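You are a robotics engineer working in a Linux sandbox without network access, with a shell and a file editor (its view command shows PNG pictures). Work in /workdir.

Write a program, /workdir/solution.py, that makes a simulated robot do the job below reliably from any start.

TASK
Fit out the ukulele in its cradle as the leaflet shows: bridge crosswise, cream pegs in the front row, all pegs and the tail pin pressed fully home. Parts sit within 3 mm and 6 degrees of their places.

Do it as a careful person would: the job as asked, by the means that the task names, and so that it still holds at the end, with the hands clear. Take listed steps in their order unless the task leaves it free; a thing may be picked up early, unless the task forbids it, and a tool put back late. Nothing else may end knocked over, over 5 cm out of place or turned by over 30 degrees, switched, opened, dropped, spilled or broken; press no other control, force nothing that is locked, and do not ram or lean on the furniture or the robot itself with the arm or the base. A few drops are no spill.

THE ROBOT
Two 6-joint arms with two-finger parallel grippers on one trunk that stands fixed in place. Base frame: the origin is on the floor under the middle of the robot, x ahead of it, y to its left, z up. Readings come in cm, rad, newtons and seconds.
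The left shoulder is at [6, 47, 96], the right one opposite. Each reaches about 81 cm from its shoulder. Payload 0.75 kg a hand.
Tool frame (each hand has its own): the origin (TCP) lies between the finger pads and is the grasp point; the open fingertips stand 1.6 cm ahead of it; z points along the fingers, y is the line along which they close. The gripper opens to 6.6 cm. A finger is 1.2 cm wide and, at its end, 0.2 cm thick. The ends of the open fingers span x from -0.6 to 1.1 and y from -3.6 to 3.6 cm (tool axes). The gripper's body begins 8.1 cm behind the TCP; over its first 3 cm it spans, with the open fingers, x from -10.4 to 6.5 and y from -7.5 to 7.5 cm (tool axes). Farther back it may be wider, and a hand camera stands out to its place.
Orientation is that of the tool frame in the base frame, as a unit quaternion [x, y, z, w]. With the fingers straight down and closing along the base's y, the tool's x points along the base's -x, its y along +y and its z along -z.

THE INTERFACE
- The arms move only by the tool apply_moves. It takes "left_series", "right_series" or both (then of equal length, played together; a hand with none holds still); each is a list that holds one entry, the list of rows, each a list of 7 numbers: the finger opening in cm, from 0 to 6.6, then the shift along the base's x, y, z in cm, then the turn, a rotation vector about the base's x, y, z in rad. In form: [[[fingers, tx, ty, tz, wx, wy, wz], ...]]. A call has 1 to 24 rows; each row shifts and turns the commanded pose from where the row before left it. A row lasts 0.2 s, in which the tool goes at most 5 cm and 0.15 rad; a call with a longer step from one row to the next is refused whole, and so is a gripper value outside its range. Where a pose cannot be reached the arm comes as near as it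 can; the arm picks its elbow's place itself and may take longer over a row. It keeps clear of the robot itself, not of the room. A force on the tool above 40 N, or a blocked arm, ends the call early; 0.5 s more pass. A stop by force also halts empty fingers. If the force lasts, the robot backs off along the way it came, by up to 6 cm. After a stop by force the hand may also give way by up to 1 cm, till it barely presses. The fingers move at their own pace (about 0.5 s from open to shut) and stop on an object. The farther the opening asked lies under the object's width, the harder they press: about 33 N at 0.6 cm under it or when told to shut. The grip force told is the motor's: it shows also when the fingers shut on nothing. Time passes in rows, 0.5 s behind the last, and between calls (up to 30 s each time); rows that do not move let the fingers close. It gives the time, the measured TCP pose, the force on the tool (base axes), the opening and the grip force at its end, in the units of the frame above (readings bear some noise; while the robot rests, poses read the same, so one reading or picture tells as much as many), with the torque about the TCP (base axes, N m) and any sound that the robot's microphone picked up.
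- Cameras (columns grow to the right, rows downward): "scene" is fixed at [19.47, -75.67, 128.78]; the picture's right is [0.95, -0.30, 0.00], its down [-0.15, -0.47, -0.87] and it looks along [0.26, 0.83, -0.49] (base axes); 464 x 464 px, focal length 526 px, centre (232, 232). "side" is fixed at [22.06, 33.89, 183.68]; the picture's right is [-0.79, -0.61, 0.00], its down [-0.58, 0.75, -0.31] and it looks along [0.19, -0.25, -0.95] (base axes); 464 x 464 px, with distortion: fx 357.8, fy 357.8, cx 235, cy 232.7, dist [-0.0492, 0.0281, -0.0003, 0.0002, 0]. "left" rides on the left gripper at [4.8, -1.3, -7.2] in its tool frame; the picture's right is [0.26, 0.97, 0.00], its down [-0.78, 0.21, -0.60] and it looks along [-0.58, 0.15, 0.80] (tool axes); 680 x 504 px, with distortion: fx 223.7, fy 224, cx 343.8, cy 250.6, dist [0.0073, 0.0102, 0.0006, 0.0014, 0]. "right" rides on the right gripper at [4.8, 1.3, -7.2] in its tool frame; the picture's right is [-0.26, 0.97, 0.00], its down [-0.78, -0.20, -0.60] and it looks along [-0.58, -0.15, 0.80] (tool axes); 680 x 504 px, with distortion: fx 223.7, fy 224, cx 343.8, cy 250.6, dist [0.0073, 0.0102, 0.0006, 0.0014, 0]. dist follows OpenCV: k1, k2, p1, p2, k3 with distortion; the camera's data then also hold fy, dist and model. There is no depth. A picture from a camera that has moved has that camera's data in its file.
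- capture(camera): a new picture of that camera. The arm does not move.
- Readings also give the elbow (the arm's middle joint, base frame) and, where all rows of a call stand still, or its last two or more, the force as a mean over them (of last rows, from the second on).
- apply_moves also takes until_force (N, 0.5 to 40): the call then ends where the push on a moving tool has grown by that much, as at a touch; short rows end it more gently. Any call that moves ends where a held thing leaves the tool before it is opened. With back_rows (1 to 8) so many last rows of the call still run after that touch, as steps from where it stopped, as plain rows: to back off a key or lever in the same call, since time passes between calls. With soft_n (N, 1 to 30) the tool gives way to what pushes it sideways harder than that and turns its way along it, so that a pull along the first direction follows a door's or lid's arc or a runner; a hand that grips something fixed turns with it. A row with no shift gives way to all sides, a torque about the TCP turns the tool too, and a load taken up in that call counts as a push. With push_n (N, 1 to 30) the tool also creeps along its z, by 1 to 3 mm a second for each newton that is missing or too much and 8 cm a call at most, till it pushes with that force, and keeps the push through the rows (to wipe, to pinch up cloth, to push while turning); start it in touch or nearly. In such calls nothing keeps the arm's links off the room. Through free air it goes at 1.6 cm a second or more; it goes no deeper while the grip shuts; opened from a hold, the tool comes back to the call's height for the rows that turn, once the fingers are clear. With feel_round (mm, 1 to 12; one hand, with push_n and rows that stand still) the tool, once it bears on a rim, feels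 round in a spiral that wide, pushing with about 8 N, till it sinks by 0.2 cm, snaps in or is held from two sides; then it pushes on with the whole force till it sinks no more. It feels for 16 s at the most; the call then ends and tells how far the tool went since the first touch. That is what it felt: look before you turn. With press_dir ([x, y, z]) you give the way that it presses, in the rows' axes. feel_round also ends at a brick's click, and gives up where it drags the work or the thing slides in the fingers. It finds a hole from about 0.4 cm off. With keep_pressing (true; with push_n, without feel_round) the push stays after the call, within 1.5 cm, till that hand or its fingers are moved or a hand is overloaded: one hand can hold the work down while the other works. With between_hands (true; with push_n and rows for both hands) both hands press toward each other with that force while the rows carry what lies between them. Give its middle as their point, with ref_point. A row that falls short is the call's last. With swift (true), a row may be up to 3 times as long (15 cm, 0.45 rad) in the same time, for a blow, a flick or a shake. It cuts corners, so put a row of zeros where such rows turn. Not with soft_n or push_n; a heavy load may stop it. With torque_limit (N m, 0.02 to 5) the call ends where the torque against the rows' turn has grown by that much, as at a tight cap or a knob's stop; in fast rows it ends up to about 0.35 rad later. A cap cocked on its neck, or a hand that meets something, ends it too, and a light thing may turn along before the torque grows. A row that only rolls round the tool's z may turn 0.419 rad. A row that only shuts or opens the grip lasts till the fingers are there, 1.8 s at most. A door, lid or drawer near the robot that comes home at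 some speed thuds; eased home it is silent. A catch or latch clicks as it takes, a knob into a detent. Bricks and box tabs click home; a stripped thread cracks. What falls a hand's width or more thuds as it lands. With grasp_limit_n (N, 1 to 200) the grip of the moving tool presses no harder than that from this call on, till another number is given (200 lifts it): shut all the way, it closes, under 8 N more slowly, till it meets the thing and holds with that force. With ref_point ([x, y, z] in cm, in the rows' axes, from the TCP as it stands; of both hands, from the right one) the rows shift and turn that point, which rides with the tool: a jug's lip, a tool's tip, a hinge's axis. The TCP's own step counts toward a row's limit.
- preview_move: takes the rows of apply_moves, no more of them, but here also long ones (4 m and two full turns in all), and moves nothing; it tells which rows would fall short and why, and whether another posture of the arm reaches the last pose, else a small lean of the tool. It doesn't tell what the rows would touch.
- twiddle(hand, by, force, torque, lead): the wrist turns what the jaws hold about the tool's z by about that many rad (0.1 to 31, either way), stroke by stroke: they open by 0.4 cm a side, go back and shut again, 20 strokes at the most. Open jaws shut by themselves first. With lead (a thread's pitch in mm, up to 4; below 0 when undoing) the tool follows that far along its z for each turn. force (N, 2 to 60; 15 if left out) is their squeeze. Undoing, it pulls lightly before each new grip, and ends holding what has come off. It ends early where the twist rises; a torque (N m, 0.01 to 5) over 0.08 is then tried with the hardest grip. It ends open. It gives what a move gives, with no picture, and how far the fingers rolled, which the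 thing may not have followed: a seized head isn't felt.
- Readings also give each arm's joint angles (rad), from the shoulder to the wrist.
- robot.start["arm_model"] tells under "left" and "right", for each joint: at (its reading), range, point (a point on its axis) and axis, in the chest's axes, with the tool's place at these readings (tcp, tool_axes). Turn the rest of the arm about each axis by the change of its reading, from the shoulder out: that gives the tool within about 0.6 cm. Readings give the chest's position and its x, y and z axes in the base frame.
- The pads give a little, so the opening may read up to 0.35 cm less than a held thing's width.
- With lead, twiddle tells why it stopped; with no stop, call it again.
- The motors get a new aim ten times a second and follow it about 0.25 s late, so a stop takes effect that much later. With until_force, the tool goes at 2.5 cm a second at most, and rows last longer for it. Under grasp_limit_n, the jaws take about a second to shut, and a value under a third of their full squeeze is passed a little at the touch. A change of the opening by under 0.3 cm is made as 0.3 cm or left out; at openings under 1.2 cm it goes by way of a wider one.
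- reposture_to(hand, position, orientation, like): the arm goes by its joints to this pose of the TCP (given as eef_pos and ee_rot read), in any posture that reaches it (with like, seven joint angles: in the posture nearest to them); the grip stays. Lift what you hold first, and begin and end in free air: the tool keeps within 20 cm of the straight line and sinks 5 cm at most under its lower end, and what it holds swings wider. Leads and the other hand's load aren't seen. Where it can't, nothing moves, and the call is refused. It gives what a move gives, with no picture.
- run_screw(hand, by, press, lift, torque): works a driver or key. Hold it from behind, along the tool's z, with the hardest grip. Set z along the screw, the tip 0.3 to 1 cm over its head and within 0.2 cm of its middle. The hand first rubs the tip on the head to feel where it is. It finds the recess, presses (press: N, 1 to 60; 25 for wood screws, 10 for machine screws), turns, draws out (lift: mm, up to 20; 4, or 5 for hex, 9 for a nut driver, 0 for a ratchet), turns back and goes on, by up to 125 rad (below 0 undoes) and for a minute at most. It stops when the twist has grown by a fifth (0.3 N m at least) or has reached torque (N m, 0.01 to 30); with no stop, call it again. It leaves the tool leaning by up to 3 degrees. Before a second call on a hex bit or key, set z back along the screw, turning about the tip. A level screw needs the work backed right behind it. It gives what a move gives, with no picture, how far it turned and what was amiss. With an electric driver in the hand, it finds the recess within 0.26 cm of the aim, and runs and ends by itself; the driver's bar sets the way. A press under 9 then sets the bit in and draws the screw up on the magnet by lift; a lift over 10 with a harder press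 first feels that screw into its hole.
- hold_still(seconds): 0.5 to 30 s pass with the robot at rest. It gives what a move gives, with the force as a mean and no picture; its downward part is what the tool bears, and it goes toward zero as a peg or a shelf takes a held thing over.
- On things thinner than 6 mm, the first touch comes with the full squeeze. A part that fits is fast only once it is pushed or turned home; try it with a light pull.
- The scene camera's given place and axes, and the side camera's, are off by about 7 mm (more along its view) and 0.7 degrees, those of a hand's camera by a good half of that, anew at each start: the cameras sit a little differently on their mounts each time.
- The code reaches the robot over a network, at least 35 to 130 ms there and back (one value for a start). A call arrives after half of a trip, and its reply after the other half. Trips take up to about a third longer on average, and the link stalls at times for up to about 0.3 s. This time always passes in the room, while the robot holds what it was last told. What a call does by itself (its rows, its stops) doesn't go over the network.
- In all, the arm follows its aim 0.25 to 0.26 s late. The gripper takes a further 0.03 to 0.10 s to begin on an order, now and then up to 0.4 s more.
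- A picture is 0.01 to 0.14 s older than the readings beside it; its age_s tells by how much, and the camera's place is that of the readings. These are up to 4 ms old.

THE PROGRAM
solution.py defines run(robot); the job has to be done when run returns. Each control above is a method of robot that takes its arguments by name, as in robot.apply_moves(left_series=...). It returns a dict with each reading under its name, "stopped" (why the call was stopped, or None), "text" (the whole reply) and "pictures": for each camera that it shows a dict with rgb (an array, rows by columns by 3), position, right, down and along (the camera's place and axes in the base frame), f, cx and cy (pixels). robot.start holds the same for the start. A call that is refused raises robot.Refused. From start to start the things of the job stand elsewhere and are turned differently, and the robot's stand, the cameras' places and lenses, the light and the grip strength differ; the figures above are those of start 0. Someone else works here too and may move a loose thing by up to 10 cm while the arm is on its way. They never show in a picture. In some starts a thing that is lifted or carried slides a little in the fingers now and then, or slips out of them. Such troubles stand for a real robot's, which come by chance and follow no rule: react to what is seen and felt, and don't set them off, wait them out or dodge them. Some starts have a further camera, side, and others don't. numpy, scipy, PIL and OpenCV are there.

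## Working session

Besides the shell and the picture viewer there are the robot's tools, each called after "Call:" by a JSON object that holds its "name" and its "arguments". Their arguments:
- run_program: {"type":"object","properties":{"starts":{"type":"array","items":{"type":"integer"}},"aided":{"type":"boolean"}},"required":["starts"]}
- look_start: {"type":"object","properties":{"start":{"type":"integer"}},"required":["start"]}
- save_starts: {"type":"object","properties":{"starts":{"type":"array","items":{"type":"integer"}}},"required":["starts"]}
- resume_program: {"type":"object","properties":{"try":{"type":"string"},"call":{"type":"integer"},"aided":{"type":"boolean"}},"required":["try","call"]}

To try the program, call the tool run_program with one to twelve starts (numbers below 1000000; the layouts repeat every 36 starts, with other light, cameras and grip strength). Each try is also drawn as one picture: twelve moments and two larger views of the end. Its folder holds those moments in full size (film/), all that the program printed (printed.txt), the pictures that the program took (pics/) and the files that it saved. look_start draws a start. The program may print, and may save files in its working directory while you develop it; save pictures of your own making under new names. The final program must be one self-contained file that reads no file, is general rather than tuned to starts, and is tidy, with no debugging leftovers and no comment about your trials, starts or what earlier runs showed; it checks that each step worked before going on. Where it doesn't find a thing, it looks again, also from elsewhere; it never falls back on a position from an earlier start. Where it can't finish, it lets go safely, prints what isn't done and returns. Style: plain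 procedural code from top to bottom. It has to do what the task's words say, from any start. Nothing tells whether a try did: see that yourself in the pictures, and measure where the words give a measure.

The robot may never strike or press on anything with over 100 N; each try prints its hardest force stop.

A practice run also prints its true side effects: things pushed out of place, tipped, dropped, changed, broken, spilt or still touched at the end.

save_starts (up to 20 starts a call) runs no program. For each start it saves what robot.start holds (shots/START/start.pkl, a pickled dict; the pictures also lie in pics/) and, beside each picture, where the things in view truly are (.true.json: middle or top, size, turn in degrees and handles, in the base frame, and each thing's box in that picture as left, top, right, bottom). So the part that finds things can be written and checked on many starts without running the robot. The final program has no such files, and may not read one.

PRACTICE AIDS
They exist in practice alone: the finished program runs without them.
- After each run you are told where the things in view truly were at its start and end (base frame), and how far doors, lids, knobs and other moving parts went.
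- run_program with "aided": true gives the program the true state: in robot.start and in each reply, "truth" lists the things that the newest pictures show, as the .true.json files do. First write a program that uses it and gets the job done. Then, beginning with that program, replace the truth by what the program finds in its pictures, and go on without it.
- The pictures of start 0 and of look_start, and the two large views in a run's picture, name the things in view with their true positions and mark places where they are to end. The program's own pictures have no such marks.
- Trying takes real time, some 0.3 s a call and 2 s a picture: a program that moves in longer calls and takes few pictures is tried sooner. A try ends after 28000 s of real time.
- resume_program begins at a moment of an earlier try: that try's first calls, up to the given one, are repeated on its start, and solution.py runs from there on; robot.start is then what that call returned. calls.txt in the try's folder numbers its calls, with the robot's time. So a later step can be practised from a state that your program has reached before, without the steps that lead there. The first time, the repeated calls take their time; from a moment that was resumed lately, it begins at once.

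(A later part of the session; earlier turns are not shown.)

```bash
cd /workdir; cat src/00_head* src/10_geom* src/15_kin* src/20_shapes* src/30_vision*
```

```text
"""Fits out the Tahitian ukulele in its cradle, in the order of the leaflet."""
import cv2
import numpy as np
from scipy.spatial import ConvexHull
from scipy.spatial.transform import Rotation

# ---------------------------------------------------------------- poses (4 x 4 matrices, cm)

UP = np.array([0.0, 0.0, 1.0])
DEG = np.pi / 180


def unit(v):
    v = np.asarray(v, float)
    return v / np.maximum(np.linalg.norm(v, axis=-1, keepdims=True), 1e-12)


def pose(place=(0, 0, 0), axes=np.eye(3)):
    T = np.eye(4)
    T[:3, :3], T[:3, 3] = axes, place
    return T


def turn(rotvec):
    return Rotation.from_rotvec(np.reshape(rotvec, (-1, 3))).as_matrix().reshape(np.shape(rotvec) + (3,))


def spin(axis, degrees):
    return pose(axes=turn(np.eye(3)["xyz".index(axis)] * degrees * DEG))


def inv(T):
    return pose(-T[:3, :3].T @ T[:3, 3], T[:3, :3].T)


def carry(T, points):
    return np.asarray(points, float) @ T[:3, :3].T + T[:3, 3]


def shifted(T, shift):
    return pose(T[:3, 3] + shift, T[:3, :3])


def twisted(T, twist):
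    """T shifted by twist[:3] and turned by twist[3:] about its own origin, in the outer axes."""
    return pose(T[:3, 3] + twist[:3], turn(twist[3:]) @ T[:3, :3])


def twist_to(A, B):
    return np.r_[B[:3, 3] - A[:3, 3], Rotation.from_matrix(B[:3, :3] @ A[:3, :3].T).as_rotvec()]


def skew(v):
    v = np.asarray(v, float)
    o = np.zeros(v.shape[:-1])
    rows = [[o, -v[..., 2], v[..., 1]], [v[..., 2], o, -v[..., 0]], [-v[..., 1], v[..., 0], o]]
    return np.stack([np.stack(r, -1) for r in rows], -2)


def spread(shift, degrees, axes=np.eye(3)):
    """Covariance of a twist from its deviations along and about the given axes."""
    A = np.kron(np.eye(2), axes)
    return A @ np.diag(np.r_[np.ones(3) * shift, np.ones(3) * degrees * DEG] ** 2) @ A.T


def lever(cov, arm):
    """The covariance of a twist, taken about a point that lies `arm` from its pivot."""
    A = np.eye(6)
    A[:3, 3:] = -skew(arm)
    return A @ cov @ A.T


def heading(T):
    return np.arctan2(T[1, 0], T[0, 0]) / DEG


def lean(T):
    return np.arccos(np.clip(T[2, 2], -1, 1)) / DEG


# ---------------------------------------------------------------- arm kinematics

TURNING = [0, 1, 3, 4, 5, 6]
WRIST_AXES = np.array([[0.0, 0.0, 1.0], [0.0, 1.0, 0.0], [-1.0, 0.0, 0.0]])


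def about(axis, angles):
    return turn(np.multiply.outer(angles, np.eye(3)[axis]))


def links_of(start, hand):
    """Lengths and joint limits of an arm, from the robot's own model."""
    model = start["arm_model"][hand]
    points, at = np.array(model["point"]), np.array(model["at"])
    upper, ahead = points[3] - points[1], np.cross(model["axis"][1], UP)
    return dict(shoulder=points[1] + start["chest position"], upper=np.linalg.norm(upper),
                rest=np.arctan2(upper[2], upper @ ahead) + at[1], fore=np.linalg.norm(points[5] - points[3]),
                hand=np.linalg.norm(model["tcp"] - points[5]), sense=model["axis"][0][2], limits=np.array(model["range"])[TURNING])


def skeleton(links, q):
    """The tool's pose, and a point and the direction of each joint's axis."""
    s = links["sense"]
    waist = about(2, s * q[0])
    fore = waist @ about(1, q[1] + q[2] - np.pi / 2) @ about(0, s * q[3])
    hand = fore @ about(1, q[4]) @ about(0, s * q[5])
    elbow = links["shoulder"] + links["upper"] * (waist @ about(1, q[1] - links["rest"]))[:, 0]
    wrist = elbow + links["fore"] * fore[:, 0]
    points = np.array([links["shoulder"], links["shoulder"], elbow, wrist, wrist, wrist])
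    axes = np.array([s * UP, waist[:, 1], waist[:, 1], s * fore[:, 0], fore[:, 1], s * hand[:, 0]])
    return pose(wrist + links["hand"] * hand[:, 0], hand @ WRIST_AXES), points, axes


def tool_at(links, q):
    return skeleton(links, q)[0]


def within_reach(links, q, bend):
    """The joints inside their limits, the hand drawn in till the elbow has that bend at least."""
    q = q + max(0, bend - q[2]) * np.array([0, -0.5, 1, 0, -0.5, 0])
    return np.clip(q, links["limits"][:, 0] + 0.04, links["limits"][:, 1] - 0.04)


def joints_for(links, T):
    """Joint angles, elbow up, for one tool pose or a stack of them. Out of reach the elbow comes out straight."""
    s, a, b = links["sense"], links["upper"], links["fore"]
    wrist = T[..., :3, 3] - links["hand"] * T[..., :3, 2] - links["shoulder"]
    far = np.linalg.norm(wrist, axis=-1)
    bearing, rise = np.arctan2(wrist[..., 1], wrist[..., 0]), np.arcsin(wrist[..., 2] / far)
    upper = rise + np.arccos(np.clip((a * a + far * far - b * b) / (2 * a * far), -1, 1))
    fore = rise - np.arccos(np.clip((b * b + far * far - a * a) / (2 * b * far), -1, 1))
    M = np.swapaxes(about(2, bearing) @ about(1, -fore), -1, -2) @ T[..., :3, :3] @ WRIST_AXES.T
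    shoulder = links["rest"] - upper
    return np.stack([s * bearing, shoulder, np.pi / 2 - fore - shoulder, s * np.arctan2(M[..., 1, 0], -M[..., 2, 0]),
                     np.arccos(np.clip(M[..., 0, 0], -1, 1)), s * np.arctan2(M[..., 0, 1], M[..., 0, 2])], -1)


# ---------------------------------------------------------------- shapes

# A paint is a box in (log red/green, log blue/green, log green), taken against the table's green. Glossy paints have a second box.
PAINTS = {
    "table": [[(-0.09, 0.09), (-0.12, 0.12), (-0.85, 0.45)]],
    "orange": [[(0.46, 0.72), (-0.75, -0.03), (-0.62, 0.35)], [(0.34, 0.50), (-0.03, 0.20), (-0.10, 0.70)]],
    "wood": [[(0.31, 0.44), (-0.32, -0.04), (-0.40, 0.55)]],
    "cream": [[(0.18, 0.33), (-0.02, 0.25), (-0.45, 0.90)]],
    "brown": [[(0.30, 0.62), (-0.35, 0.15), (-1.50, -0.35)], [(0.28, 0.45), (0.00, 0.25), (-0.80, -0.08)]],
    "black": [[(-0.15, 0.60), (-0.45, 0.45), (-4.00, -0.85)]],
    "ebony": [[(-0.15, 0.45), (-0.30, 0.50), (-4.00, -1.00)], [(0.13, 0.32), (0.08, 0.32), (-1.00, -0.25)]],
    "ink": [[(-0.10, 1.60), (-1.60, 0.45), (-4.00, -0.55)]],
    "brass": [[(0.05, 1.00), (-2.20, -0.66), (-1.60, 0.10)], [(0.30, 0.60), (-1.10, -0.52), (-0.05, 0.90)]],
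    "teal": [[(-0.35, 0.12), (-0.15, 0.35), (-2.50, -0.70)], [(0.05, 0.22), (0.12, 0.32), (-0.90, 0.15)]],
    "petal": [[(0.12, 0.32), (0.02, 0.30), (-0.25, 1.20)]],
    "any": [[(-9, 9), (-9, 9), (-9, 9)]],
}
PAINT = {name: k for k, name in enumerate(PAINTS)}
PAINT_BOX = np.array([[boxes[0], boxes[-1]] for boxes in PAINTS.values()], np.float32)
PAINT_SOFT = np.array([0.05, 0.08, 0.14], np.float32)


def circle(radius, x=0.0, y=0.0, n=24):
    a = np.arange(n) * 2 * np.pi / n
    return np.c_[x + radius * np.cos(a), y + radius * np.sin(a)]


def oblong(length, width, x=0.0, y=0.0):
    return np.array([[1, 1], [-1, 1], [-1, -1], [1, -1]]) * [length / 2, width / 2] + [x, y]


def at_height(outline, z):
    return np.c_[outline, np.full(len(outline), float(z))]


def solid(points, paint, weight=1.0):
    """A convex piece. Its outline in a picture is fitted with that weight."""
    points = np.asarray(points, float)
    planes = np.unique(np.round(ConvexHull(points).equations, 5), axis=0)
    middle = points.mean(0)
    return dict(points=points, planes=planes, paint=PAINT[paint], weight=weight, middle=middle,
                radius=np.linalg.norm(points - middle, axis=1).max())


def prism(outline, z0, z1, paint, weight=1.0):
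    return solid(np.r_[at_height(outline, z0), at_height(outline, z1)], paint, weight)


def lathe(profile, paint, weight=1.0, x=0.0, y=0.0):
    return solid(np.vstack([at_height(circle(r, x, y), z) for r, z in profile]), paint, weight)


def marks(outline, z, breadth, inside, outside="any", weight=1.0, wall=0, closed=True):
    """Edges that run anticlockwise round a patch of that breadth on a level face, as rows of
    start, end, inner paint, outer paint, weight, the wall below (+1: seen, -1: hidden, 0: either), and breadth."""
    a = at_height(outline, z)
    rest = np.tile([PAINT[inside], PAINT[outside], weight, wall, breadth], (len(a), 1))
    rows = np.c_[a, np.roll(a, -1, 0), rest]
    return rows if closed else rows[:-1]


def shape(solids, edges=(), showing=1.0):
    """Of a shiny thing's edges only a share is showing."""
    return dict(solids=solids, marks=np.vstack([np.zeros((0, 11)), *edges]), showing=showing)


# ---------------------------------------------------------------- fitting shapes to pictures

GAMMA = 2.2
BLOOM = 0.3


def read_picture(picture):
    """A picture brought to even exposure, with the colour of the table in it and the camera's lens."""
    rgb = picture["rgb"].astype(np.float32)
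    few = rgb[::4, ::4].reshape(-1, 3)
    log = np.log(few + 2)
    green = (2 * log[:, 1] - log[:, 0] - log[:, 2] > 0.25) & (log[:, 1] > log[:, 0] + 0.03) & (few[:, 1] > 0.35 * np.percentile(few[:, 1], 80))
    table = np.median(few[green], axis=0) if green.mean() > 0.01 else np.array([0.83, 1, 0.76]) * 0.8 * np.percentile(few[:, 1], 80)
    gain = 120 / max(table[1], 5)
    return dict(rgb=rgb * np.float32(gain), table=np.log(table * gain + 6).astype(np.float32), maps={},
                dist=np.array(picture.get("dist", np.zeros(5)), float), focal=np.array([picture["f"], picture.get("fy", picture["f"])]),
                centre=np.array([picture["cx"], picture["cy"]]) - 0.5)


def to_pixels(view, flat):
    """Pixels of points given on the plane one unit ahead of the camera."""
    k1, k2, p1, p2, _ = view["dist"]
    x, y = np.clip(flat[..., 0], -4, 4), np.clip(flat[..., 1], -4, 4)
    r2 = x * x + y * y
    gain = 1 + k1 * r2 + k2 * r2 * r2
    bent = np.stack([x * gain + 2 * p1 * x * y + p2 * (r2 + 2 * x * x), y * gain + p1 * (r2 + 2 * y * y) + 2 * p2 * x * y], -1)
    return bent * view["focal"] + view["centre"]


def from_pixels(view, pixels):
    flat = (np.asarray(pixels, float) - view["centre"]) / view["focal"]
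    for _ in range(12):
        flat = flat + 0.8 * (pixels - to_pixels(view, flat)) / view["focal"]
    return np.concatenate([flat, np.ones(flat.shape[:-1] + (1,))], -1)


def flatten(points):
    return points[..., :2] / np.maximum(points[..., 2:], 0.3)


def project(view, points):
    return to_pixels(view, flatten(carry(inv(view["pose"]), points)))


def in_frame(view, pixels, margin=3):
    height, width = view["rgb"].shape[:2]
    return ((pixels >= margin) & (pixels <= [width - 1 - margin, height - 1 - margin])).all(-1)


def lookup(image, pixels, border=cv2.BORDER_REPLICATE):
    return cv2.remap(image, pixels.astype(np.float32), None, cv2.INTER_LINEAR, borderMode=border)


def hues(view, rgb):
    log = np.log(np.maximum(rgb, 0) + 6) - view["table"]
    return np.stack([log[..., 0] - log[..., 1], log[..., 2] - log[..., 1], log[..., 1]], -1)


def likeness(hue, boxes):
    excess = [np.maximum(np.maximum(boxes[..., k, :, 0] - hue, hue - boxes[..., k, :, 1]), 0) / PAINT_SOFT for k in (0, 1)]
    return np.exp(-0.5 * np.minimum(*(np.einsum("...i,...i", e, e) for e in excess)))


def paint_map(view, paint, blur=0):
    maps = view["maps"]
    if "hue" not in maps:
        maps["hue"] = hues(view, cv2.GaussianBlur(view["rgb"], (0, 0), 0.7))
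    if (paint, blur) not in maps:
        maps[paint, blur] = (cv2.GaussianBlur(paint_map(view, paint), (0, 0), blur) if blur
                             else likeness(maps["hue"], PAINT_BOX[paint]))
    return maps[paint, blur]


def cast(rays, pieces, own=None):
    """Depth and paint of what rays from the camera meet first. Pieces are (solid, its pose in the camera's frame)."""
    depth, paint = np.full(len(rays), np.inf), np.full(len(rays), PAINT["any"])
    directions = unit(rays)
    for k, (piece, T) in enumerate(pieces):
        middle = carry(T, piece["middle"])
        far = np.linalg.norm(middle)
        near = directions @ middle > (np.sqrt(far ** 2 - piece["radius"] ** 2) if far > piece["radius"] else -far)
        if own is not None:
            near &= own != k
        if not near.any():
            continue
        normals = piece["planes"][:, :3] @ T[:3, :3].T
        offsets = piece["planes"][:, 3] - normals @ T[:3, 3]
        rate = rays[near] @ normals.T
        rate[np.abs(rate) < 1e-9] = 1e-9
        t = -offsets / rate
        enter, leave = np.where(rate < 0, t, 0).max(1), np.where(rate > 0, t, np.inf).min(1)
        hit = (enter < leave) & (enter < depth[near])
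        rows = np.flatnonzero(near)[hit]
        depth[rows], paint[rows] = enter[hit], piece["paint"]
    return depth, paint


def pieces_of(view, placed):
    to_camera = inv(view["pose"])
    return [(piece, to_camera @ T) for form, T in placed for piece in form["solids"]]


def edge_samples(view, placed, others=(), step=3.0, margin=2.0):
    """Points along the edges of the placed shapes that the camera sees past each other and the other shapes."""
    rows, count = [np.zeros((0, 10))], 0
    for form, T in placed:
        C = inv(view["pose"]) @ T
        m = form["marks"]
        a, b = carry(C, m[:, :3]), carry(C, m[:, 3:6])
        wall_seen = (np.cross(b - a, C[:3, 2]) * a).sum(1) < 0
        along, inward = (flatten(a + 0.01 * unit(step)) - flatten(a) for step in (b - a, np.cross(C[:3, 2], b - a)))
        breadth = 100 * view["focal"][0] * m[:, 10] * np.abs((unit(along)[:, ::-1] * inward) @ [1, -1])
        facing = np.clip((-unit(a) @ C[:3, 2] - 0.12) / 0.55, 0, 1)
        keep = (facing > 0.05) & (breadth > 2.4) & ((m[:, 9] == 0) | ((m[:, 9] > 0) == wall_seen))
        rows.append(np.c_[b, a, m[:, 6:8], m[:, 8] * facing ** 2, np.full(len(m), -1)][keep])
        for piece in form["solids"]:
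            points = carry(C, piece["points"])
            if piece["weight"] and points[:, 2].min() > 0.5:
                rim = points[cv2.convexHull(flatten(points).astype(np.float32) * 200, returnPoints=False)[:, 0]]
                rest = np.tile([piece["paint"], PAINT["any"], piece["weight"], count], (len(rim), 1))
                rows.append(np.c_[rim, np.roll(rim, -1, 0), rest])
            count += 1
    rows = np.vstack(rows)
    rows = rows[(rows[:, 2] > 0.5) & (rows[:, 5] > 0.5)]
    ends = to_pixels(view, flatten(rows[:, :6].reshape(-1, 2, 3)))
    lengths = np.minimum(np.linalg.norm(ends[:, 1] - ends[:, 0], axis=1), 900)
    total = np.cumsum(lengths)
    places = np.arange(step / 2, total[-1], step) if len(rows) else np.zeros(0)
    k = np.searchsorted(total, places)
    share = 1 - (total[k] - places) / np.maximum(lengths[k], 1e-9)
    rows = rows[k]
    share = share * rows[:, 2] / (share * rows[:, 2] + (1 - share) * rows[:, 5])
    points = rows[:, :3] + share[:, None] * (rows[:, 3:6] - rows[:, :3])
    flat = flatten(points)
    pixels = to_pixels(view, flat)
    along = unit(to_pixels(view, flatten(points + 1e-3 * unit(rows[:, 3:6] - rows[:, :3]))) - pixels)
    outward = np.c_[along[:, 1], -along[:, 0]]
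    keep = in_frame(view, pixels)
    rows, points, flat, pixels, outward = (v[keep] for v in (rows, points, flat, pixels, outward))
    inside, outside, own = rows[:, 6].astype(int), rows[:, 7].astype(int), rows[:, 9].astype(int)
    pieces, strangers = pieces_of(view, placed), pieces_of(view, others)
    keep = np.ones(len(rows), bool)
    for side in (-1, 1):
        rays = np.c_[flat + side * margin * outward / view["focal"], np.ones(len(flat))]
        (depth, paint), (cover, cover_paint) = cast(rays, pieces, own), cast(rays, strangers)
        keep &= (depth > points[:, 2] - np.where(own < 0, 0.25 + 0.035 * points[:, 2], 0.1)) & (cover > points[:, 2] - 0.1)
    keep &= (own < 0) | (np.where(depth < cover, paint, cover_paint) != inside)
    found = dict(points=carry(view["pose"], points), pixels=pixels, outward=outward, inside=inside, outside=outside, weight=rows[:, 8])
    return {name: values[keep] for name, values in found.items()}


def pixel_rates(view, points, pivot):
    """How the pixels of points move as their body is twisted about the pivot."""
    base = project(view, points)
    rates = np.stack([(project(view, points + 0.01 * e) - base) / 0.01 for e in np.eye(3)], -1)
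    return np.concatenate([rates, -rates @ skew(points - pivot)], -1)


def find_edges(view, samples, reach):
    """For each sample: how far outward its edge lies in the picture, and how well that edge matches its paints."""
    pixels, outward = samples["pixels"], samples["outward"]
    steps = np.arange(-2 * (reach + 2), 2 * (reach + 2) + 1) / 2
    line = pixels[:, None] + steps[:, None] * outward[:, None]
    along = (outward[:, ::-1] * [1, -1])[:, None]
    profile = sum(lookup(view["rgb"], line + s * along) for s in (-0.8, 0, 0.8)) / 3
    hue = hues(view, profile)
    inner, outer = hue[:, :-8], hue[:, 8:]
    box_in, box_out = PAINT_BOX[samples["inside"]][:, None], PAINT_BOX[samples["outside"]][:, None]
    match = np.where((samples["outside"] == PAINT["any"])[:, None], 1 - 0.7 * likeness(outer, box_in), likeness(outer, box_out))
    match = match * likeness(inner, box_in)
    contrast = profile[:, 8:] - profile[:, :-8]
    slope = ((profile[:, 5:-3] - profile[:, 3:-5]) * unit(contrast)).sum(-1)
    level = profile[:, 4:-4].mean(-1) + 25
    quality = match * np.clip(slope / level / 0.12 - 0.25, 0, 1)
    peak = (slope[:, 1:-1] >= slope[:, :-2]) & (slope[:, 1:-1] > slope[:, 2:])
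    offsets = steps[5:-5]
    worth = peak * quality[:, 1:-1] * np.sqrt(np.maximum(slope[:, 1:-1], 0)) * np.exp(-(offsets / reach) ** 2)
    k, n = worth.argmax(1), np.arange(len(pixels))
    light = (profile[n[:, None], k[:, None] + np.arange(1, 10)] / 120) ** GAMMA
    rise = np.maximum(((light[:, 2:] - light[:, :-2]) * unit(light[:, -1] - light[:, 0])[:, None]).sum(-1), 1e-6) ** 3
    return offsets[k] + rise @ np.arange(-3, 4) / 2 / rise.sum(1), quality[n, k + 1] * peak[n, k]


def sift(view, form, T, cov, others, blurs, dice):
    """The pose within the covariance at which the shape's paints best lie on those of the picture."""
    start, root = T, np.linalg.cholesky(cov)
    mean, scatter = np.zeros(6), 2 * np.eye(6)
    for blur in blurs:
        T = twisted(start, root @ mean)
        s = edge_samples(view, [(form, T)], others, step=max(2.0, blur), margin=1.0)
        if len(s["pixels"]) < 8:
            return T
        thin = slice(None, None, 1 + len(s["pixels"]) // 260)
        s = {name: values[thin] for name, values in s.items()}
        rates = pixel_rates(view, s["points"], T[:3, 3]) @ root
        free = s["outside"] == PAINT["any"]
        centre = mean
        for _ in range(3):
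            tries = np.r_[[mean], dice.multivariate_normal(mean, scatter, 500)]
            pixels = s["pixels"] + np.einsum("nij,kj->kni", rates, tries - centre)
            score = np.zeros(pixels.shape[:2])
            for paint in np.unique(s["inside"]):
                rows, image = s["inside"] == paint, paint_map(view, paint, blur)
                span = (blur + 0.7) * s["outward"][rows]
                score[:, rows] = lookup(image, pixels[:, rows] - span) - lookup(image, pixels[:, rows] + span)
            for paint in np.unique(s["outside"][~free]):
                rows, image = s["outside"] == paint, paint_map(view, paint, blur)
                span = (blur + 0.7) * s["outward"][rows]
                score[:, rows] = (score[:, rows] + lookup(image, pixels[:, rows] + span) - lookup(image, pixels[:, rows] - span)) / 2
            total = (score * in_frame(view, pixels, 0)).mean(1) - 0.002 * (tries ** 2).sum(1)
            best = tries[np.argsort(-total)[:25]]
            mean, scatter = best[:6].mean(0), 0.85 * np.cov(best.T) + 0.2 * scatter
    return twisted(start, root @ mean)


def snap(view, form, expected, cov, others, T):
    """Draws the shape's edges from pose T onto those of the picture, where all of them may lie outward by the bloom (pixels)."""
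    prior = np.diag(np.full(7, BLOOM ** -2))
    prior[:6, :6] = np.linalg.inv(cov)
    for reach in (5, 3, 2):
        s = edge_samples(view, [(form, T)], others, step=2.5)
        if len(s["pixels"]) < 8:
            return dict(pose=expected, cov=cov, share=0.0, count=0)
        offsets, quality = find_edges(view, s, reach)
        rates = np.c_[np.einsum("ni,nij->nj", s["outward"], pixel_rates(view, s["points"], T[:3, 3])), np.ones(len(offsets))]
        gone, twist = np.r_[twist_to(expected, T), 0], np.zeros(7)
        for scale in np.geomspace(0.6 * reach, 0.22 * reach + 0.1, 6):
            weight = 1.5 * quality * s["weight"] / (1 + ((offsets - rates @ twist) / scale) ** 2) ** 2
            information = prior + (rates.T * weight) @ rates
            twist = np.linalg.solve(information, (rates.T * weight) @ offsets - prior @ gone)
        T = twisted(T, twist[:6])
    good = (quality > 0.25) & (np.abs(offsets - rates @ twist) < 1.0)
    return dict(pose=T, cov=np.linalg.inv(information)[:6, :6], share=np.average(good, weights=s["weight"]) / form["showing"], count=int(good.sum()))


def merit(found):
    return found["share"] * found["count"] ** 0.5


def fit(view, form, T, cov, others=(), start=None, tries=3):
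    """Fits a shape that is expected at T, within cov (start: where it is known to show). Gives its pose,
    that pose's covariance, the share of its visible edges that were found, and their number."""
    best = snap(view, form, T, cov, others, T if start is None else start)
    s = edge_samples(view, [(form, T)], others, step=6)
    if start is not None or len(s["pixels"]) < 4:
        return best
    rates = np.einsum("ni,nij->nj", s["outward"], pixel_rates(view, s["points"], T[:3, 3]))
    doubt = np.sqrt(np.einsum("ni,ij,nj", rates, cov, rates) / len(rates))
    blurs = [blur for blur in (16, 10, 6, 3, 1.5) if blur <= max(1.5, min(doubt, 0.3 * np.ptp(s["pixels"], axis=0).max()))]
    dice, rough = np.random.default_rng(0), T
    for _ in range(tries):
        rough = sift(view, form, rough, cov, others, blurs, dice)
        found = snap(view, form, T, cov, others, rough)
        if merit(found) > 1.05 * merit(best):
            best = found
        if best["share"] > 0.75:
            break
    return best
```

```bash
cd /workdir; cat src/35_things* src/40_scene*; cat ed.py
```

```text
# ---------------------------------------------------------------- the things of the job (cm)

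# The ukulele's frame: the middle of the sound hole on the top face, y toward the tail.
HALF_BODY = np.array([[1.31, 10.54], [2.92, 10.26], [4.39, 9.63], [5.78, 8.57], [6.83, 7.08], [7.68, 5.47], [8.14, 3.41],
                      [8.33, 1.2], [8.31, -1.02], [7.83, -3.04], [7.08, -5.52], [5.88, -8.11], [5.12, -10.37], [4.55, -12.34],
                      [3.43, -14.69], [2.36, -16.59], [2.2, -18.0], [2.11, -25.0], [2.11, -31.89], [2.78, -33.09],
                      [3.72, -34.65], [3.85, -37.0], [3.95, -41.0], [3.97, -44.61], [3.45, -45.83], [2.53, -46.48], [1.38, -46.9]])
TOP_HEIGHT = 3.8
TAIL_HOLE, NUT_SLOT, DOWELS = 8.3, -31.85, (-14.5, -27.5)
MEDALLION_PITS = [(2.7, -8.5), (-2.7, -8.5)]
PEG_ROWS, PEG_COLUMNS = {"black": 2.3, "cream": -2.3}, (-35.5, -38.5, -41.5, -44.5)
FINGERTIP = np.array([0.34, 0.0, 1.6])


def mirrored(half):
    return np.r_[half[::-1], half * [-1, 1]]


def ukulele_shape():
    edges = [marks(mirrored(HALF_BODY), -0.1, 4, "orange", "table", 0.3, -1), marks(mirrored(HALF_BODY), -2.5, 4, "orange", "any", 0.1, 1),
             marks(circle(0.43, 0, TAIL_HOLE, 16), 0, 0.85, "ink", "orange"), marks(oblong(3.66, 0.87, 0, NUT_SLOT), 0, 0.85, "ink", "orange", 0.5),
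             marks(circle(5.05, n=48), 0, 0.5, "any", "orange", 0.3, -1)]
    for k in range(36):
        angles, radii = (10 * k + np.array([-4.18, 0, 4.18])) * DEG, np.array([5.47, 6.59, 5.47])
        edges.append(marks(np.c_[radii * np.cos(angles), radii * np.sin(angles)], 0, 0.5, "ink", "orange", closed=False))
    edges += [marks(circle(0.435, x, y, 16), 0, 0.85, "ink", "orange") for x in PEG_ROWS.values() for y in PEG_COLUMNS]
    edges += [marks(circle(1.45, x, y), 0, 1.5, "any", "orange", 0.5, -1) for x, y in MEDALLION_PITS]
    solids = [prism(mirrored(HALF_BODY[a:b]) * [0.97, 1], -2.5, -0.1, "orange", 0) for a, b in ((15, 19), (0, 16), (18, 27))]
    solids += [prism(circle(4.6), -1, -0.09, "ink", 0)] + [lathe([(0.3, 0), (0.3, 0.66), (0.19, 0.9)], "cream", 1, 0, y) for y in DOWELS]
    return shape(solids, edges)


def fingers_shape(width):
    """The two fingers at that opening, in the tool's frame."""
    wedge = np.array([(0.84, 0, 1.6), (-0.165, 0, 1.6), (0.84, 0.18, 1.6), (-0.165, 0.18, 1.6), (1.9, 0.55, -3.75), (1.9, 2.55, -3.75),
                      (-2.69, 0.71, -5.45), (-2.69, 2.85, -5.45), (1.57, 0.7, -5.45), (1.57, 2.5, -5.45)])
    bulge = [(1.77, -3.8), (2.27, -4.3), (2.52, -4.85), (2.42, -5.45), (1.8, -5.85), (1.8, -9), (-2.8, -9), (-2.8, -5.3), (-0.3, -3.8)]
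    root = np.array([(x, y, z) for x, z in bulge for y in (0.15 - 0.1 * z, 2.6)])
    return shape([solid(points * [1, side, 1] + [0, side * width / 2, 0], "black", weight)
                  for side in (-1, 1) for points, weight in ((wedge, 1), (root, 0))])


def peg_shape(paint):
    return shape([lathe([(0.3, 0), (0.4, 0.15), (0.4, 1.35)], paint, 0.2), lathe([(0.68, 1.35), (0.68, 1.56)], paint), lathe([(0.36, 1.56), (0.36, 2.39)], paint),
                  lathe([(0.64, 2.39), (0.8, 2.54), (0.8, 3.62), (0.58, 3.9)], paint)])


def pin_shape():
    return shape([lathe([(0.3, 0), (0.4, 0.15), (0.4, 1.35)], "brass", 0.3), lathe([(0.75, 1.35), (0.75, 1.57)], "brass", 0.6),
                  lathe([(0.45, 1.57), (0.9, 1.96), (0.9, 2.87), (0.6, 3.18)], "brass")],
                 [marks(circle(radius), z, 0.8, "brass", "brass", 0.6, wall) for radius, z, wall in ((0.6, 3.18, 0), (0.9, 2.87, 1), (0.9, 1.96, 1))], 0.82)


def medallion_shape():
    angles = np.arange(7, 18) * np.pi / 6
    petal = np.c_[0.72 + 0.45 * np.cos(angles), 0.26 * np.sin(angles)]
    return shape([prism(circle(0.9), 1.3, 1.401, "petal", 0), lathe([(1.4, 0), (1.4, 1.2), (1.23, 1.4)], "teal", 0.5)],
                 [marks(petal @ about(2, k * np.pi / 3)[:2, :2], 1.4, 0.5, "petal", closed=False) for k in range(6)])


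def soundboard_shape():
    return shape([prism(oblong(5.4, 1.8), 0.6, 1.8, "brown", 1.5), prism(circle(5, n=48), 0, 0.6, "wood", 0.7)],
                 [marks(oblong(4.47, 0.48), 1.8, 0.48, "ink", weight=0.5)])


def fretboard_shape():
    holes = [marks(circle(0.345, 0, y, 12), 0.8, 0.69, "any", "brown", 2) for y in (6.65, -6.35)]
    frets = [21.47 - 31.72 * 2 ** (-k / 12) for k in (1, *range(3, 13), 14, 15)]
    sides = [marks(np.array([[-1.9, y - side * 0.07], [1.9, y - side * 0.07]])[::-side], 0.82, 0.3, "brown", weight=0.3, closed=False)
             for y in frets for side in (-1, 1)]
    return shape([prism(oblong(4.2, 20.4), 0, 0.8, "brown")], holes + sides)


def rack_shape():
    return shape([prism(oblong(9.43, 23.9), 0, 1.75, "wood")])


def block_shape():
    return shape([prism(oblong(6, 10), 0, 1.0, "wood")], [marks(oblong(3.65, 0.9, 0, y), 1.0, 0.9, "any", "wood", 0.2) for y in (-3, 3)])


def leaflet_shape():
    """The room behind the ukulele in which the leaflet leans back."""
    return shape([solid([(x, y, z - TOP_HEIGHT) for x, z in ((10, 0), (24, 27), (45, 27), (45, 0)) for y in (-56, 14)], "any", 0)])


def across(axis, width, heights, drawback=0.0):
    return [(np.array([0, 0, z]), np.eye(3)["xy".index(axis)], width, drawback + 0.3 * k) for k, z in enumerate(heights)]


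# Per kind: its shape; the ways it can lie (turn about x, and the turn about z after which it looks the same); where to
# pinch it (point, closing direction, width, drawback); the step between turns that fit alike; the foot that goes into its
# seat, and how deep; by how many degrees to dip its far side along x and y, how far short of the seat to land it, and how
# far below to aim while it bears on the rim; from what depth on it is caught; how near the bottom it counts as home; whether
# it may wedge short of that; and the forces with which to push it in from the grip and to press it from above.
LOOSE_FIT = dict(depth=0.6, bearing=0.1, entry=0.03, home=0.27, wedges=False, pushes=(), presses=(6, 10))
PUSH_FIT = dict(lies=[(0, 15), (82, 360)], alike=15, foot=at_height(circle(0.3, n=8), 0), depth=1.35, cants=[(0, 0)], lead=(0, 0),
                bearing=0.5, entry=0.2, home=-np.inf, wedges=True, pushes=(7, 14), presses=(18, 22, 26, 30, 26, 30))
KINDS = {
    "ukulele": dict(form=ukulele_shape(), lies=[(0, 360)], raised=TOP_HEIGHT - 2.5),
    "rack": dict(form=rack_shape(), lies=[(0, 180)]),
    "block": dict(form=block_shape(), lies=[(0, 180)]),
    "soundboard": dict(LOOSE_FIT, form=soundboard_shape(), lies=[(0, 180)], alike=180, foot=at_height(circle(5), 0), cants=[(1.8, 1.8)], lead=(0.25, 0.25),
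                       pinches=across("y", 1.8, [1.1]) + across("x", 5.4, [1.1], 2.0)),
    "fretboard": dict(LOOSE_FIT, form=fretboard_shape(), lies=[(0, 180)], alike=360, raised=0.4, slant=np.array([0.4, 3, 10]), asides=[(-4.5, 0, 0)],
                      foot=np.array([[0, 6.65, 0], [0, -6.35, 0]]), depth=0.9, cants=[(0, 0), (-5, 0), (-10, 0)], lead=(0.03, 0.03), bearing=0.4, entry=0.25,
                      pinches=[(np.array([0, y, 0.4]), np.eye(3)[0], 4.2, (y / 6) ** 2) for y in range(-8, 9, 2)]),
    "nut": dict(LOOSE_FIT, form=shape([prism(oblong(3.6, 0.8), 0, 1.8, "ebony")]), lies=[(0, 180), (90, 180)], alike=180,
                foot=at_height(oblong(3.6, 0.8), 0), cants=[(4, 4)], lead=(0.4, 0.13), wedges=True,
                pinches=across("y", 0.8, [1.1, 1.35, 1.55]) + across("x", 3.6, [1.1, 1.4], 0.6)),
    "saddle": dict(LOOSE_FIT, form=shape([prism(oblong(4.4, 0.4), 0, 1.9, "cream")]), lies=[(0, 180), (90, 180)], alike=180,
                   foot=at_height(oblong(4.4, 0.4), 0), cants=[(3.5, 6)], lead=(0.4, 0.12), wedges=True,
                   pinches=across("y", 0.4, [1.2]) + across("x", 4.4, [1.2], 0.6)),
    "medallion": dict(LOOSE_FIT, form=medallion_shape(), lies=[(0, 60)], alike=15, foot=at_height(circle(1.4), 0), cants=[(6, 6)], lead=(0.25, 0.25),
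                      pinches=across("x", 2.8, [0.85])),
    "tail pin": dict(PUSH_FIT, form=pin_shape(), pinches=across("x", 1.8, [2.2])),
    "cream peg": dict(PUSH_FIT, form=peg_shape("cream"), pinches=across("x", 1.6, [2.75])),
    "black peg": dict(PUSH_FIT, form=peg_shape("ebony"), pinches=across("x", 1.6, [2.75])),
}


# ---------------------------------------------------------------- where things are, and how well that is known
# Each thing (the table and the hands too) has a pose on what carries it. One covariance spans them all.

TABLE_HEIGHT = 74.0
MAP_CORNER, MAP_SIZE, MAP_STEP = np.array([15.0, -75.0]), (425, 750), 0.2


def add_thing(world, name, **facts):
    count = len(world["cov"])
    world["cov"] = np.pad(world["cov"], (0, 6))
    world["things"][name] = dict(name=name, slot=slice(count, count + 6), on=None, local=None, **facts)
    return world["things"][name]


def place_of(thing):
    return thing["local"] if thing["on"] is None else place_of(thing["on"]) @ thing["local"]


def known(thing):
    return thing["local"] is not None and (thing["on"] is None or known(thing["on"]))


def carrier_axes(thing):
    return np.kron(np.eye(2), np.eye(3) if thing["on"] is None else place_of(thing["on"])[:3, :3])


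def loosen(world, thing, cov):
    axes = carrier_axes(thing)
    world["cov"][thing["slot"], thing["slot"]] += axes.T @ cov @ axes


def put(world, thing, T, cov, on=None):
    thing.update(on=on, local=T if on is None else inv(place_of(on)) @ T)
    world["cov"][thing["slot"], :] = world["cov"][:, thing["slot"]] = 0
    loosen(world, thing, cov)


def sway(world, thing, point):
    """How a point that rides with the thing is twisted by errors in all the poses."""
    rates = np.zeros((6, len(world["cov"])))
    while thing is not None:
        arm = np.eye(6)
        arm[:3, 3:] = -skew(point - place_of(thing)[:3, 3])
        rates[:, thing["slot"]] = arm @ carrier_axes(thing)
        thing = thing["on"]
    return rates


def around_it(world, *but):
    return [(t["form"], place_of(t)) for t in world["things"].values() if "form" in t and known(t) and not any(t is b for b in but)]


def in_the_way(world, view, thing):
    return around_it(world, thing) + [(view["fingers"], place_of(view["arm"]))]


def doubt_of(world, view, thing):
    point = place_of(thing)[:3, 3]
    rates = sway(world, thing, point) - sway(world, view["arm"], point)
    return rates, rates @ world["cov"] @ rates.T + spread(0.005, 0.02)


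def sighting(world, view, thing, slack=0, start=None):
    return fit(view, thing["form"], place_of(thing), doubt_of(world, view, thing)[1] + slack, in_the_way(world, view, thing), start)


def locate(world, view, thing, least=0.5, slack=None, start=None, loose=None):
    """Fits a thing where it is expected, or within a slack (its own, or that of what is loose) if it fits much better there.
    If it is found, corrects its pose, the hand's, and all that hangs on them."""
    if not known(thing):
        return False
    found, loose = sighting(world, view, thing, start=start), loose or thing
    if slack is not None and found["share"] < 0.8:
        moved = sighting(world, view, thing, lever(slack, place_of(thing)[:3, 3] - place_of(loose)[:3, 3]))
        if merit(moved) > 1.35 * merit(found) and moved["share"] > least:
            loosen(world, loose, slack)
            found = moved
    if found["share"] < least or found["count"] < 12:
        return False
    rates, cov = doubt_of(world, view, thing)
    seen = inv(view["pose"]) @ found["pose"]
    gain = world["cov"] @ rates.T @ np.linalg.inv(cov)
    world["cov"] -= gain @ (cov - found["cov"]) @ gain.T
    for _ in range(3):
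        step = gain @ twist_to(place_of(thing), view["pose"] @ seen)
        for other in filter(known, world["things"].values()):
            other["local"] = twisted(other["local"], step[other["slot"]])
        view["pose"] = place_of(view["arm"]) @ view["arm"]["mount"]
    return True


def cells(points):
    return np.clip(np.round((points[..., :2] - MAP_CORNER) / MAP_STEP).astype(int), 0, np.array(MAP_SIZE) - 1)


def cell_points(stride=1):
    return np.stack(np.meshgrid(*(np.arange(0, n, stride) for n in MAP_SIZE), indexing="ij"), -1) * MAP_STEP + MAP_CORNER


def height_map(world, *but):
    """The height of the table and of what stands on it, seen from above."""
    heights, points = np.full(MAP_SIZE, place_of(world["things"]["table"])[2, 3], np.float32), cell_points()
    placed, ukulele = around_it(world, *but), world["things"]["ukulele"]
    for form, T in placed + ([(leaflet_shape(), place_of(ukulele))] if known(ukulele) else []):
        for piece in form["solids"]:
            corners = cells(carry(T, piece["points"]))
            (x0, y0), (x1, y1) = corners.min(0), corners.max(0) + 1
            normals = piece["planes"][:, :3] @ T[:3, :3].T
            normals[np.abs(normals[:, 2]) < 1e-6, 2] = 1e-6
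            z = -(points[x0:x1, y0:y1] @ normals[:, :2].T + piece["planes"][:, 3] - normals @ T[:3, 3]) / normals[:, 2]
            top, bottom = z[..., normals[:, 2] > 0].min(-1), z[..., normals[:, 2] < 0].max(-1)
            heights[x0:x1, y0:y1] = np.maximum(heights[x0:x1, y0:y1], np.where(top > bottom, top, 0))
    return heights


def under(grid, points):
    where = cells(points)
    return grid[where[..., 0], where[..., 1]]


def corners_of(form):
    return np.vstack([piece["points"] for piece in form["solids"]])


def lying(thing, degrees):
    """The thing turned about x and set down, with the middle of its first piece over the origin."""
    T = spin("x", degrees)
    middle = carry(T, thing["form"]["solids"][0]["middle"])
    return shifted(T, [-middle[0], -middle[1], thing.get("raised", 0) - carry(T, corners_of(thing["form"]))[:, 2].min()])


def probes_of(form, T):
    """Points on top of a shape with their paints, and points just outside it at its foot and at its top."""
    corners, dice = carry(T, corners_of(form)), np.random.default_rng(0)
    gap = 0.5 + 0.03 * np.ptp(corners[:, :2], axis=0).max()
    points = dice.uniform(corners[:, :2].min(0) - gap, corners[:, :2].max(0) + gap, (900, 2))
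    above = pose([0, 0, 500], about(0, np.pi))
    depth, paints = cast(np.c_[points * [1, -1] / 500, np.ones(len(points))], pieces_of(dict(pose=above), [(form, T)]))
    on = np.isfinite(depth)
    away = np.linalg.norm(points[:, None] - points[on], axis=-1).min(1)
    ring = points[(away > 0.6 * gap) & (away < 1.2 * gap)][:40]
    rows = np.concatenate([np.flatnonzero(on & (paints == paint))[:40] for paint in np.unique(paints[on])])
    return np.c_[points, 500 - depth][rows], paints[rows], [at_height(ring, z) for z in (corners[:, 2].min(), corners[:, 2].max())]


def ground_in(view, others):
    """Where the picture shows the table, or other things that are known to stand there."""
    covered = np.zeros(view["rgb"].shape[:2], np.float32)
    for piece, T in pieces_of(view, others):
        points = carry(T, piece["points"])
        if points[:, 2].min() > 0.5:
            cv2.fillConvexPoly(covered, cv2.convexHull(to_pixels(view, flatten(points)).clip(-2000, 2000).astype(np.int32)), 0.7)
    return np.maximum(paint_map(view, PAINT["table"]), covered)


def guesses(world, view, thing, heights):
    """Poses at which the picture has the thing's paints and the ground round them, the likeliest first."""
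    others, found = in_the_way(world, view, thing), []
    first = thing["form"]["solids"][0]
    size = np.ptp(corners_of(thing["form"])[:, :2], axis=0).max()
    spots = cell_points(2 + int(size / 12)).reshape(-1, 2)
    spots = np.c_[spots, under(heights, spots)]
    spots = spots[spots[:, 2] < heights.min() + (7 if "hand" in thing else 1)]
    ground, bare = ground_in(view, others), paint_map(view, PAINT["table"])
    shows = cv2.dilate(paint_map(view, first["paint"], 1.5), np.ones((9, 9))) * (1 - bare) > 0.3
    for tip, period in thing["lies"]:
        base = lying(thing, tip)
        middles = spots + carry(base, first["middle"])
        pixels, ahead = project(view, middles), carry(inv(view["pose"]), middles)
        rows = np.flatnonzero(in_frame(view, pixels) & (ahead[:, 2] > 3) & (np.linalg.norm(ahead, axis=1) < np.minimum(45 + size, 3 * (view["pose"][2, 3] - middles[:, 2]))))
        rows = rows[shows[tuple(pixels[rows].round().astype(int).T[::-1])]]
        depth, paint = cast(ahead[rows] / ahead[rows, 2:], pieces_of(view, others))
        rows = rows[depth > ahead[rows, 2] + np.where(paint == first["paint"], 5, 0)][:30000]
        if not len(rows):
            continue
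        clear = lookup(ground, project(view, spots[rows, None] + at_height(circle(min(size / 2 + 1, 8), n=12), 0))).mean(1)
        rows = np.random.default_rng(0).permutation(rows[clear >= min(0.5, clear.max() - 0.2)])[:1200]
        inner, paints, outer = probes_of(thing["form"], base)
        for yaw in np.arange(-period / 2, period / 2, np.clip(300 / size, 5, 20)):
            R = spin("z", yaw)
            inside = project(view, spots[rows, None] + carry(R, inner))
            outside = [project(view, spots[rows, None] + carry(R, ring)) for ring in outer]
            score = sum(lookup(paint_map(view, p), inside[:, paints == p], cv2.BORDER_CONSTANT).sum(1) for p in set(paints)) / len(paints)
            score += np.maximum(*(lookup(ground, ring) for ring in outside)).mean(1) - lookup(bare, inside).mean(1)
            found += [(score[k], shifted(R @ base, spots[rows[k]])) for k in np.argsort(-score)[:12]]
    best = []
    for score, T in sorted(found, key=lambda pair: -pair[0]):
        apart = (twist_to(T, other) for other in best)
        if score > 0.8 and len(best) < 6 and all(np.linalg.norm(d[:3]) > 1 + size / 25 or np.linalg.norm(d[3:]) > 0.7 for d in apart):
            best.append(T)
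    return best


def worth(thing, found):
    """The share of a thing's edges that were found, marked down if they are few for its size."""
    return found["share"] * min(found["count"] / max(30, 5 * np.ptp(corners_of(thing["form"]), axis=0).max()), 1)


def search(world, view, thing, least=0.65):
    """Looks for a thing anywhere in the picture."""
    table, heights, best = world["things"]["table"], height_map(world, thing), None
    slant = thing.get("slant", np.array([0.02, 0.2, 0.2]))
    rough = 0.4 + np.ptp(corners_of(thing["form"])) / 40
    for T in guesses(world, view, thing, heights):
        camera = sway(world, table, T[:3, 3]) - sway(world, view["arm"], T[:3, 3])
        cov = spread([rough, rough, slant[0]], [*slant[1:], 10], about(2, heading(T) * DEG)) + camera @ world["cov"] @ camera.T
        found = fit(view, thing["form"], T, cov, in_the_way(world, view, thing), tries=1)
        middle = carry(found["pose"], thing["form"]["solids"][0]["middle"])
        if worth(thing, found) > least and under(heights, middle) < middle[2]:
            best, least = (T, found["pose"]), worth(thing, found)
    return best is not None and settle_on(world, view, thing, *best, slant)


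def settle_on(world, view, thing, guess, seen, slant):
    """Enters a thing that rests on its support like the guess and shows in the picture at the pose seen."""
    T = twisted(guess, twist_to(guess, seen) * [1, 1, 0, 0, 0, 1])
    put(world, thing, T, spread([5, 5, slant[0]], [*slant[1:], 30], about(2, heading(T) * DEG)), world["things"]["table"])
    return locate(world, view, thing, start=seen)


def in_plain_view(world, view, thing):
    shown = [len(edge_samples(view, [(thing["form"], place_of(thing))], others, 2.5)["pixels"]) for others in (in_the_way(world, view, thing), ())]
    return shown[0] > max(30, 0.6 * shown[1]) and in_frame(view, project(view, place_of(thing)[:3, 3]), 25)


def review(world, view, thing):
    """Checks a thing's place against the picture, and searches the picture for it if it is unknown or not where it was."""
    there = worth(thing, sighting(world, view, thing)) if known(thing) else 0
    if there < 0.7 and (not known(thing) or in_plain_view(world, view, thing)):
        if search(world, view, thing, max(0.65, there + 0.12)):
            return True
        if there < 0.5:
            thing["local"] = None
    return locate(world, view, thing)


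import os
def path(f):
    return '/workdir/'+f if os.path.exists('/workdir/'+f) else '/workdir/src/'+f+'.py'
def sub(f,a,b):
    f=path(f); s=open(f).read(); assert s.count(a)==1,(f,a[:60],s.count(a)); open(f,'w').write(s.replace(a,b))
def cut(f,a,b,new=''):
    """replace from the start of a up to the start of b"""
    f=path(f); s=open(f).read(); assert s.count(a)==1,(f,a,s.count(a)); i=s.index(a); j=s.index(b,i+1) if b else len(s); open(f,'w').write(s[:i]+new+s[j:])
```

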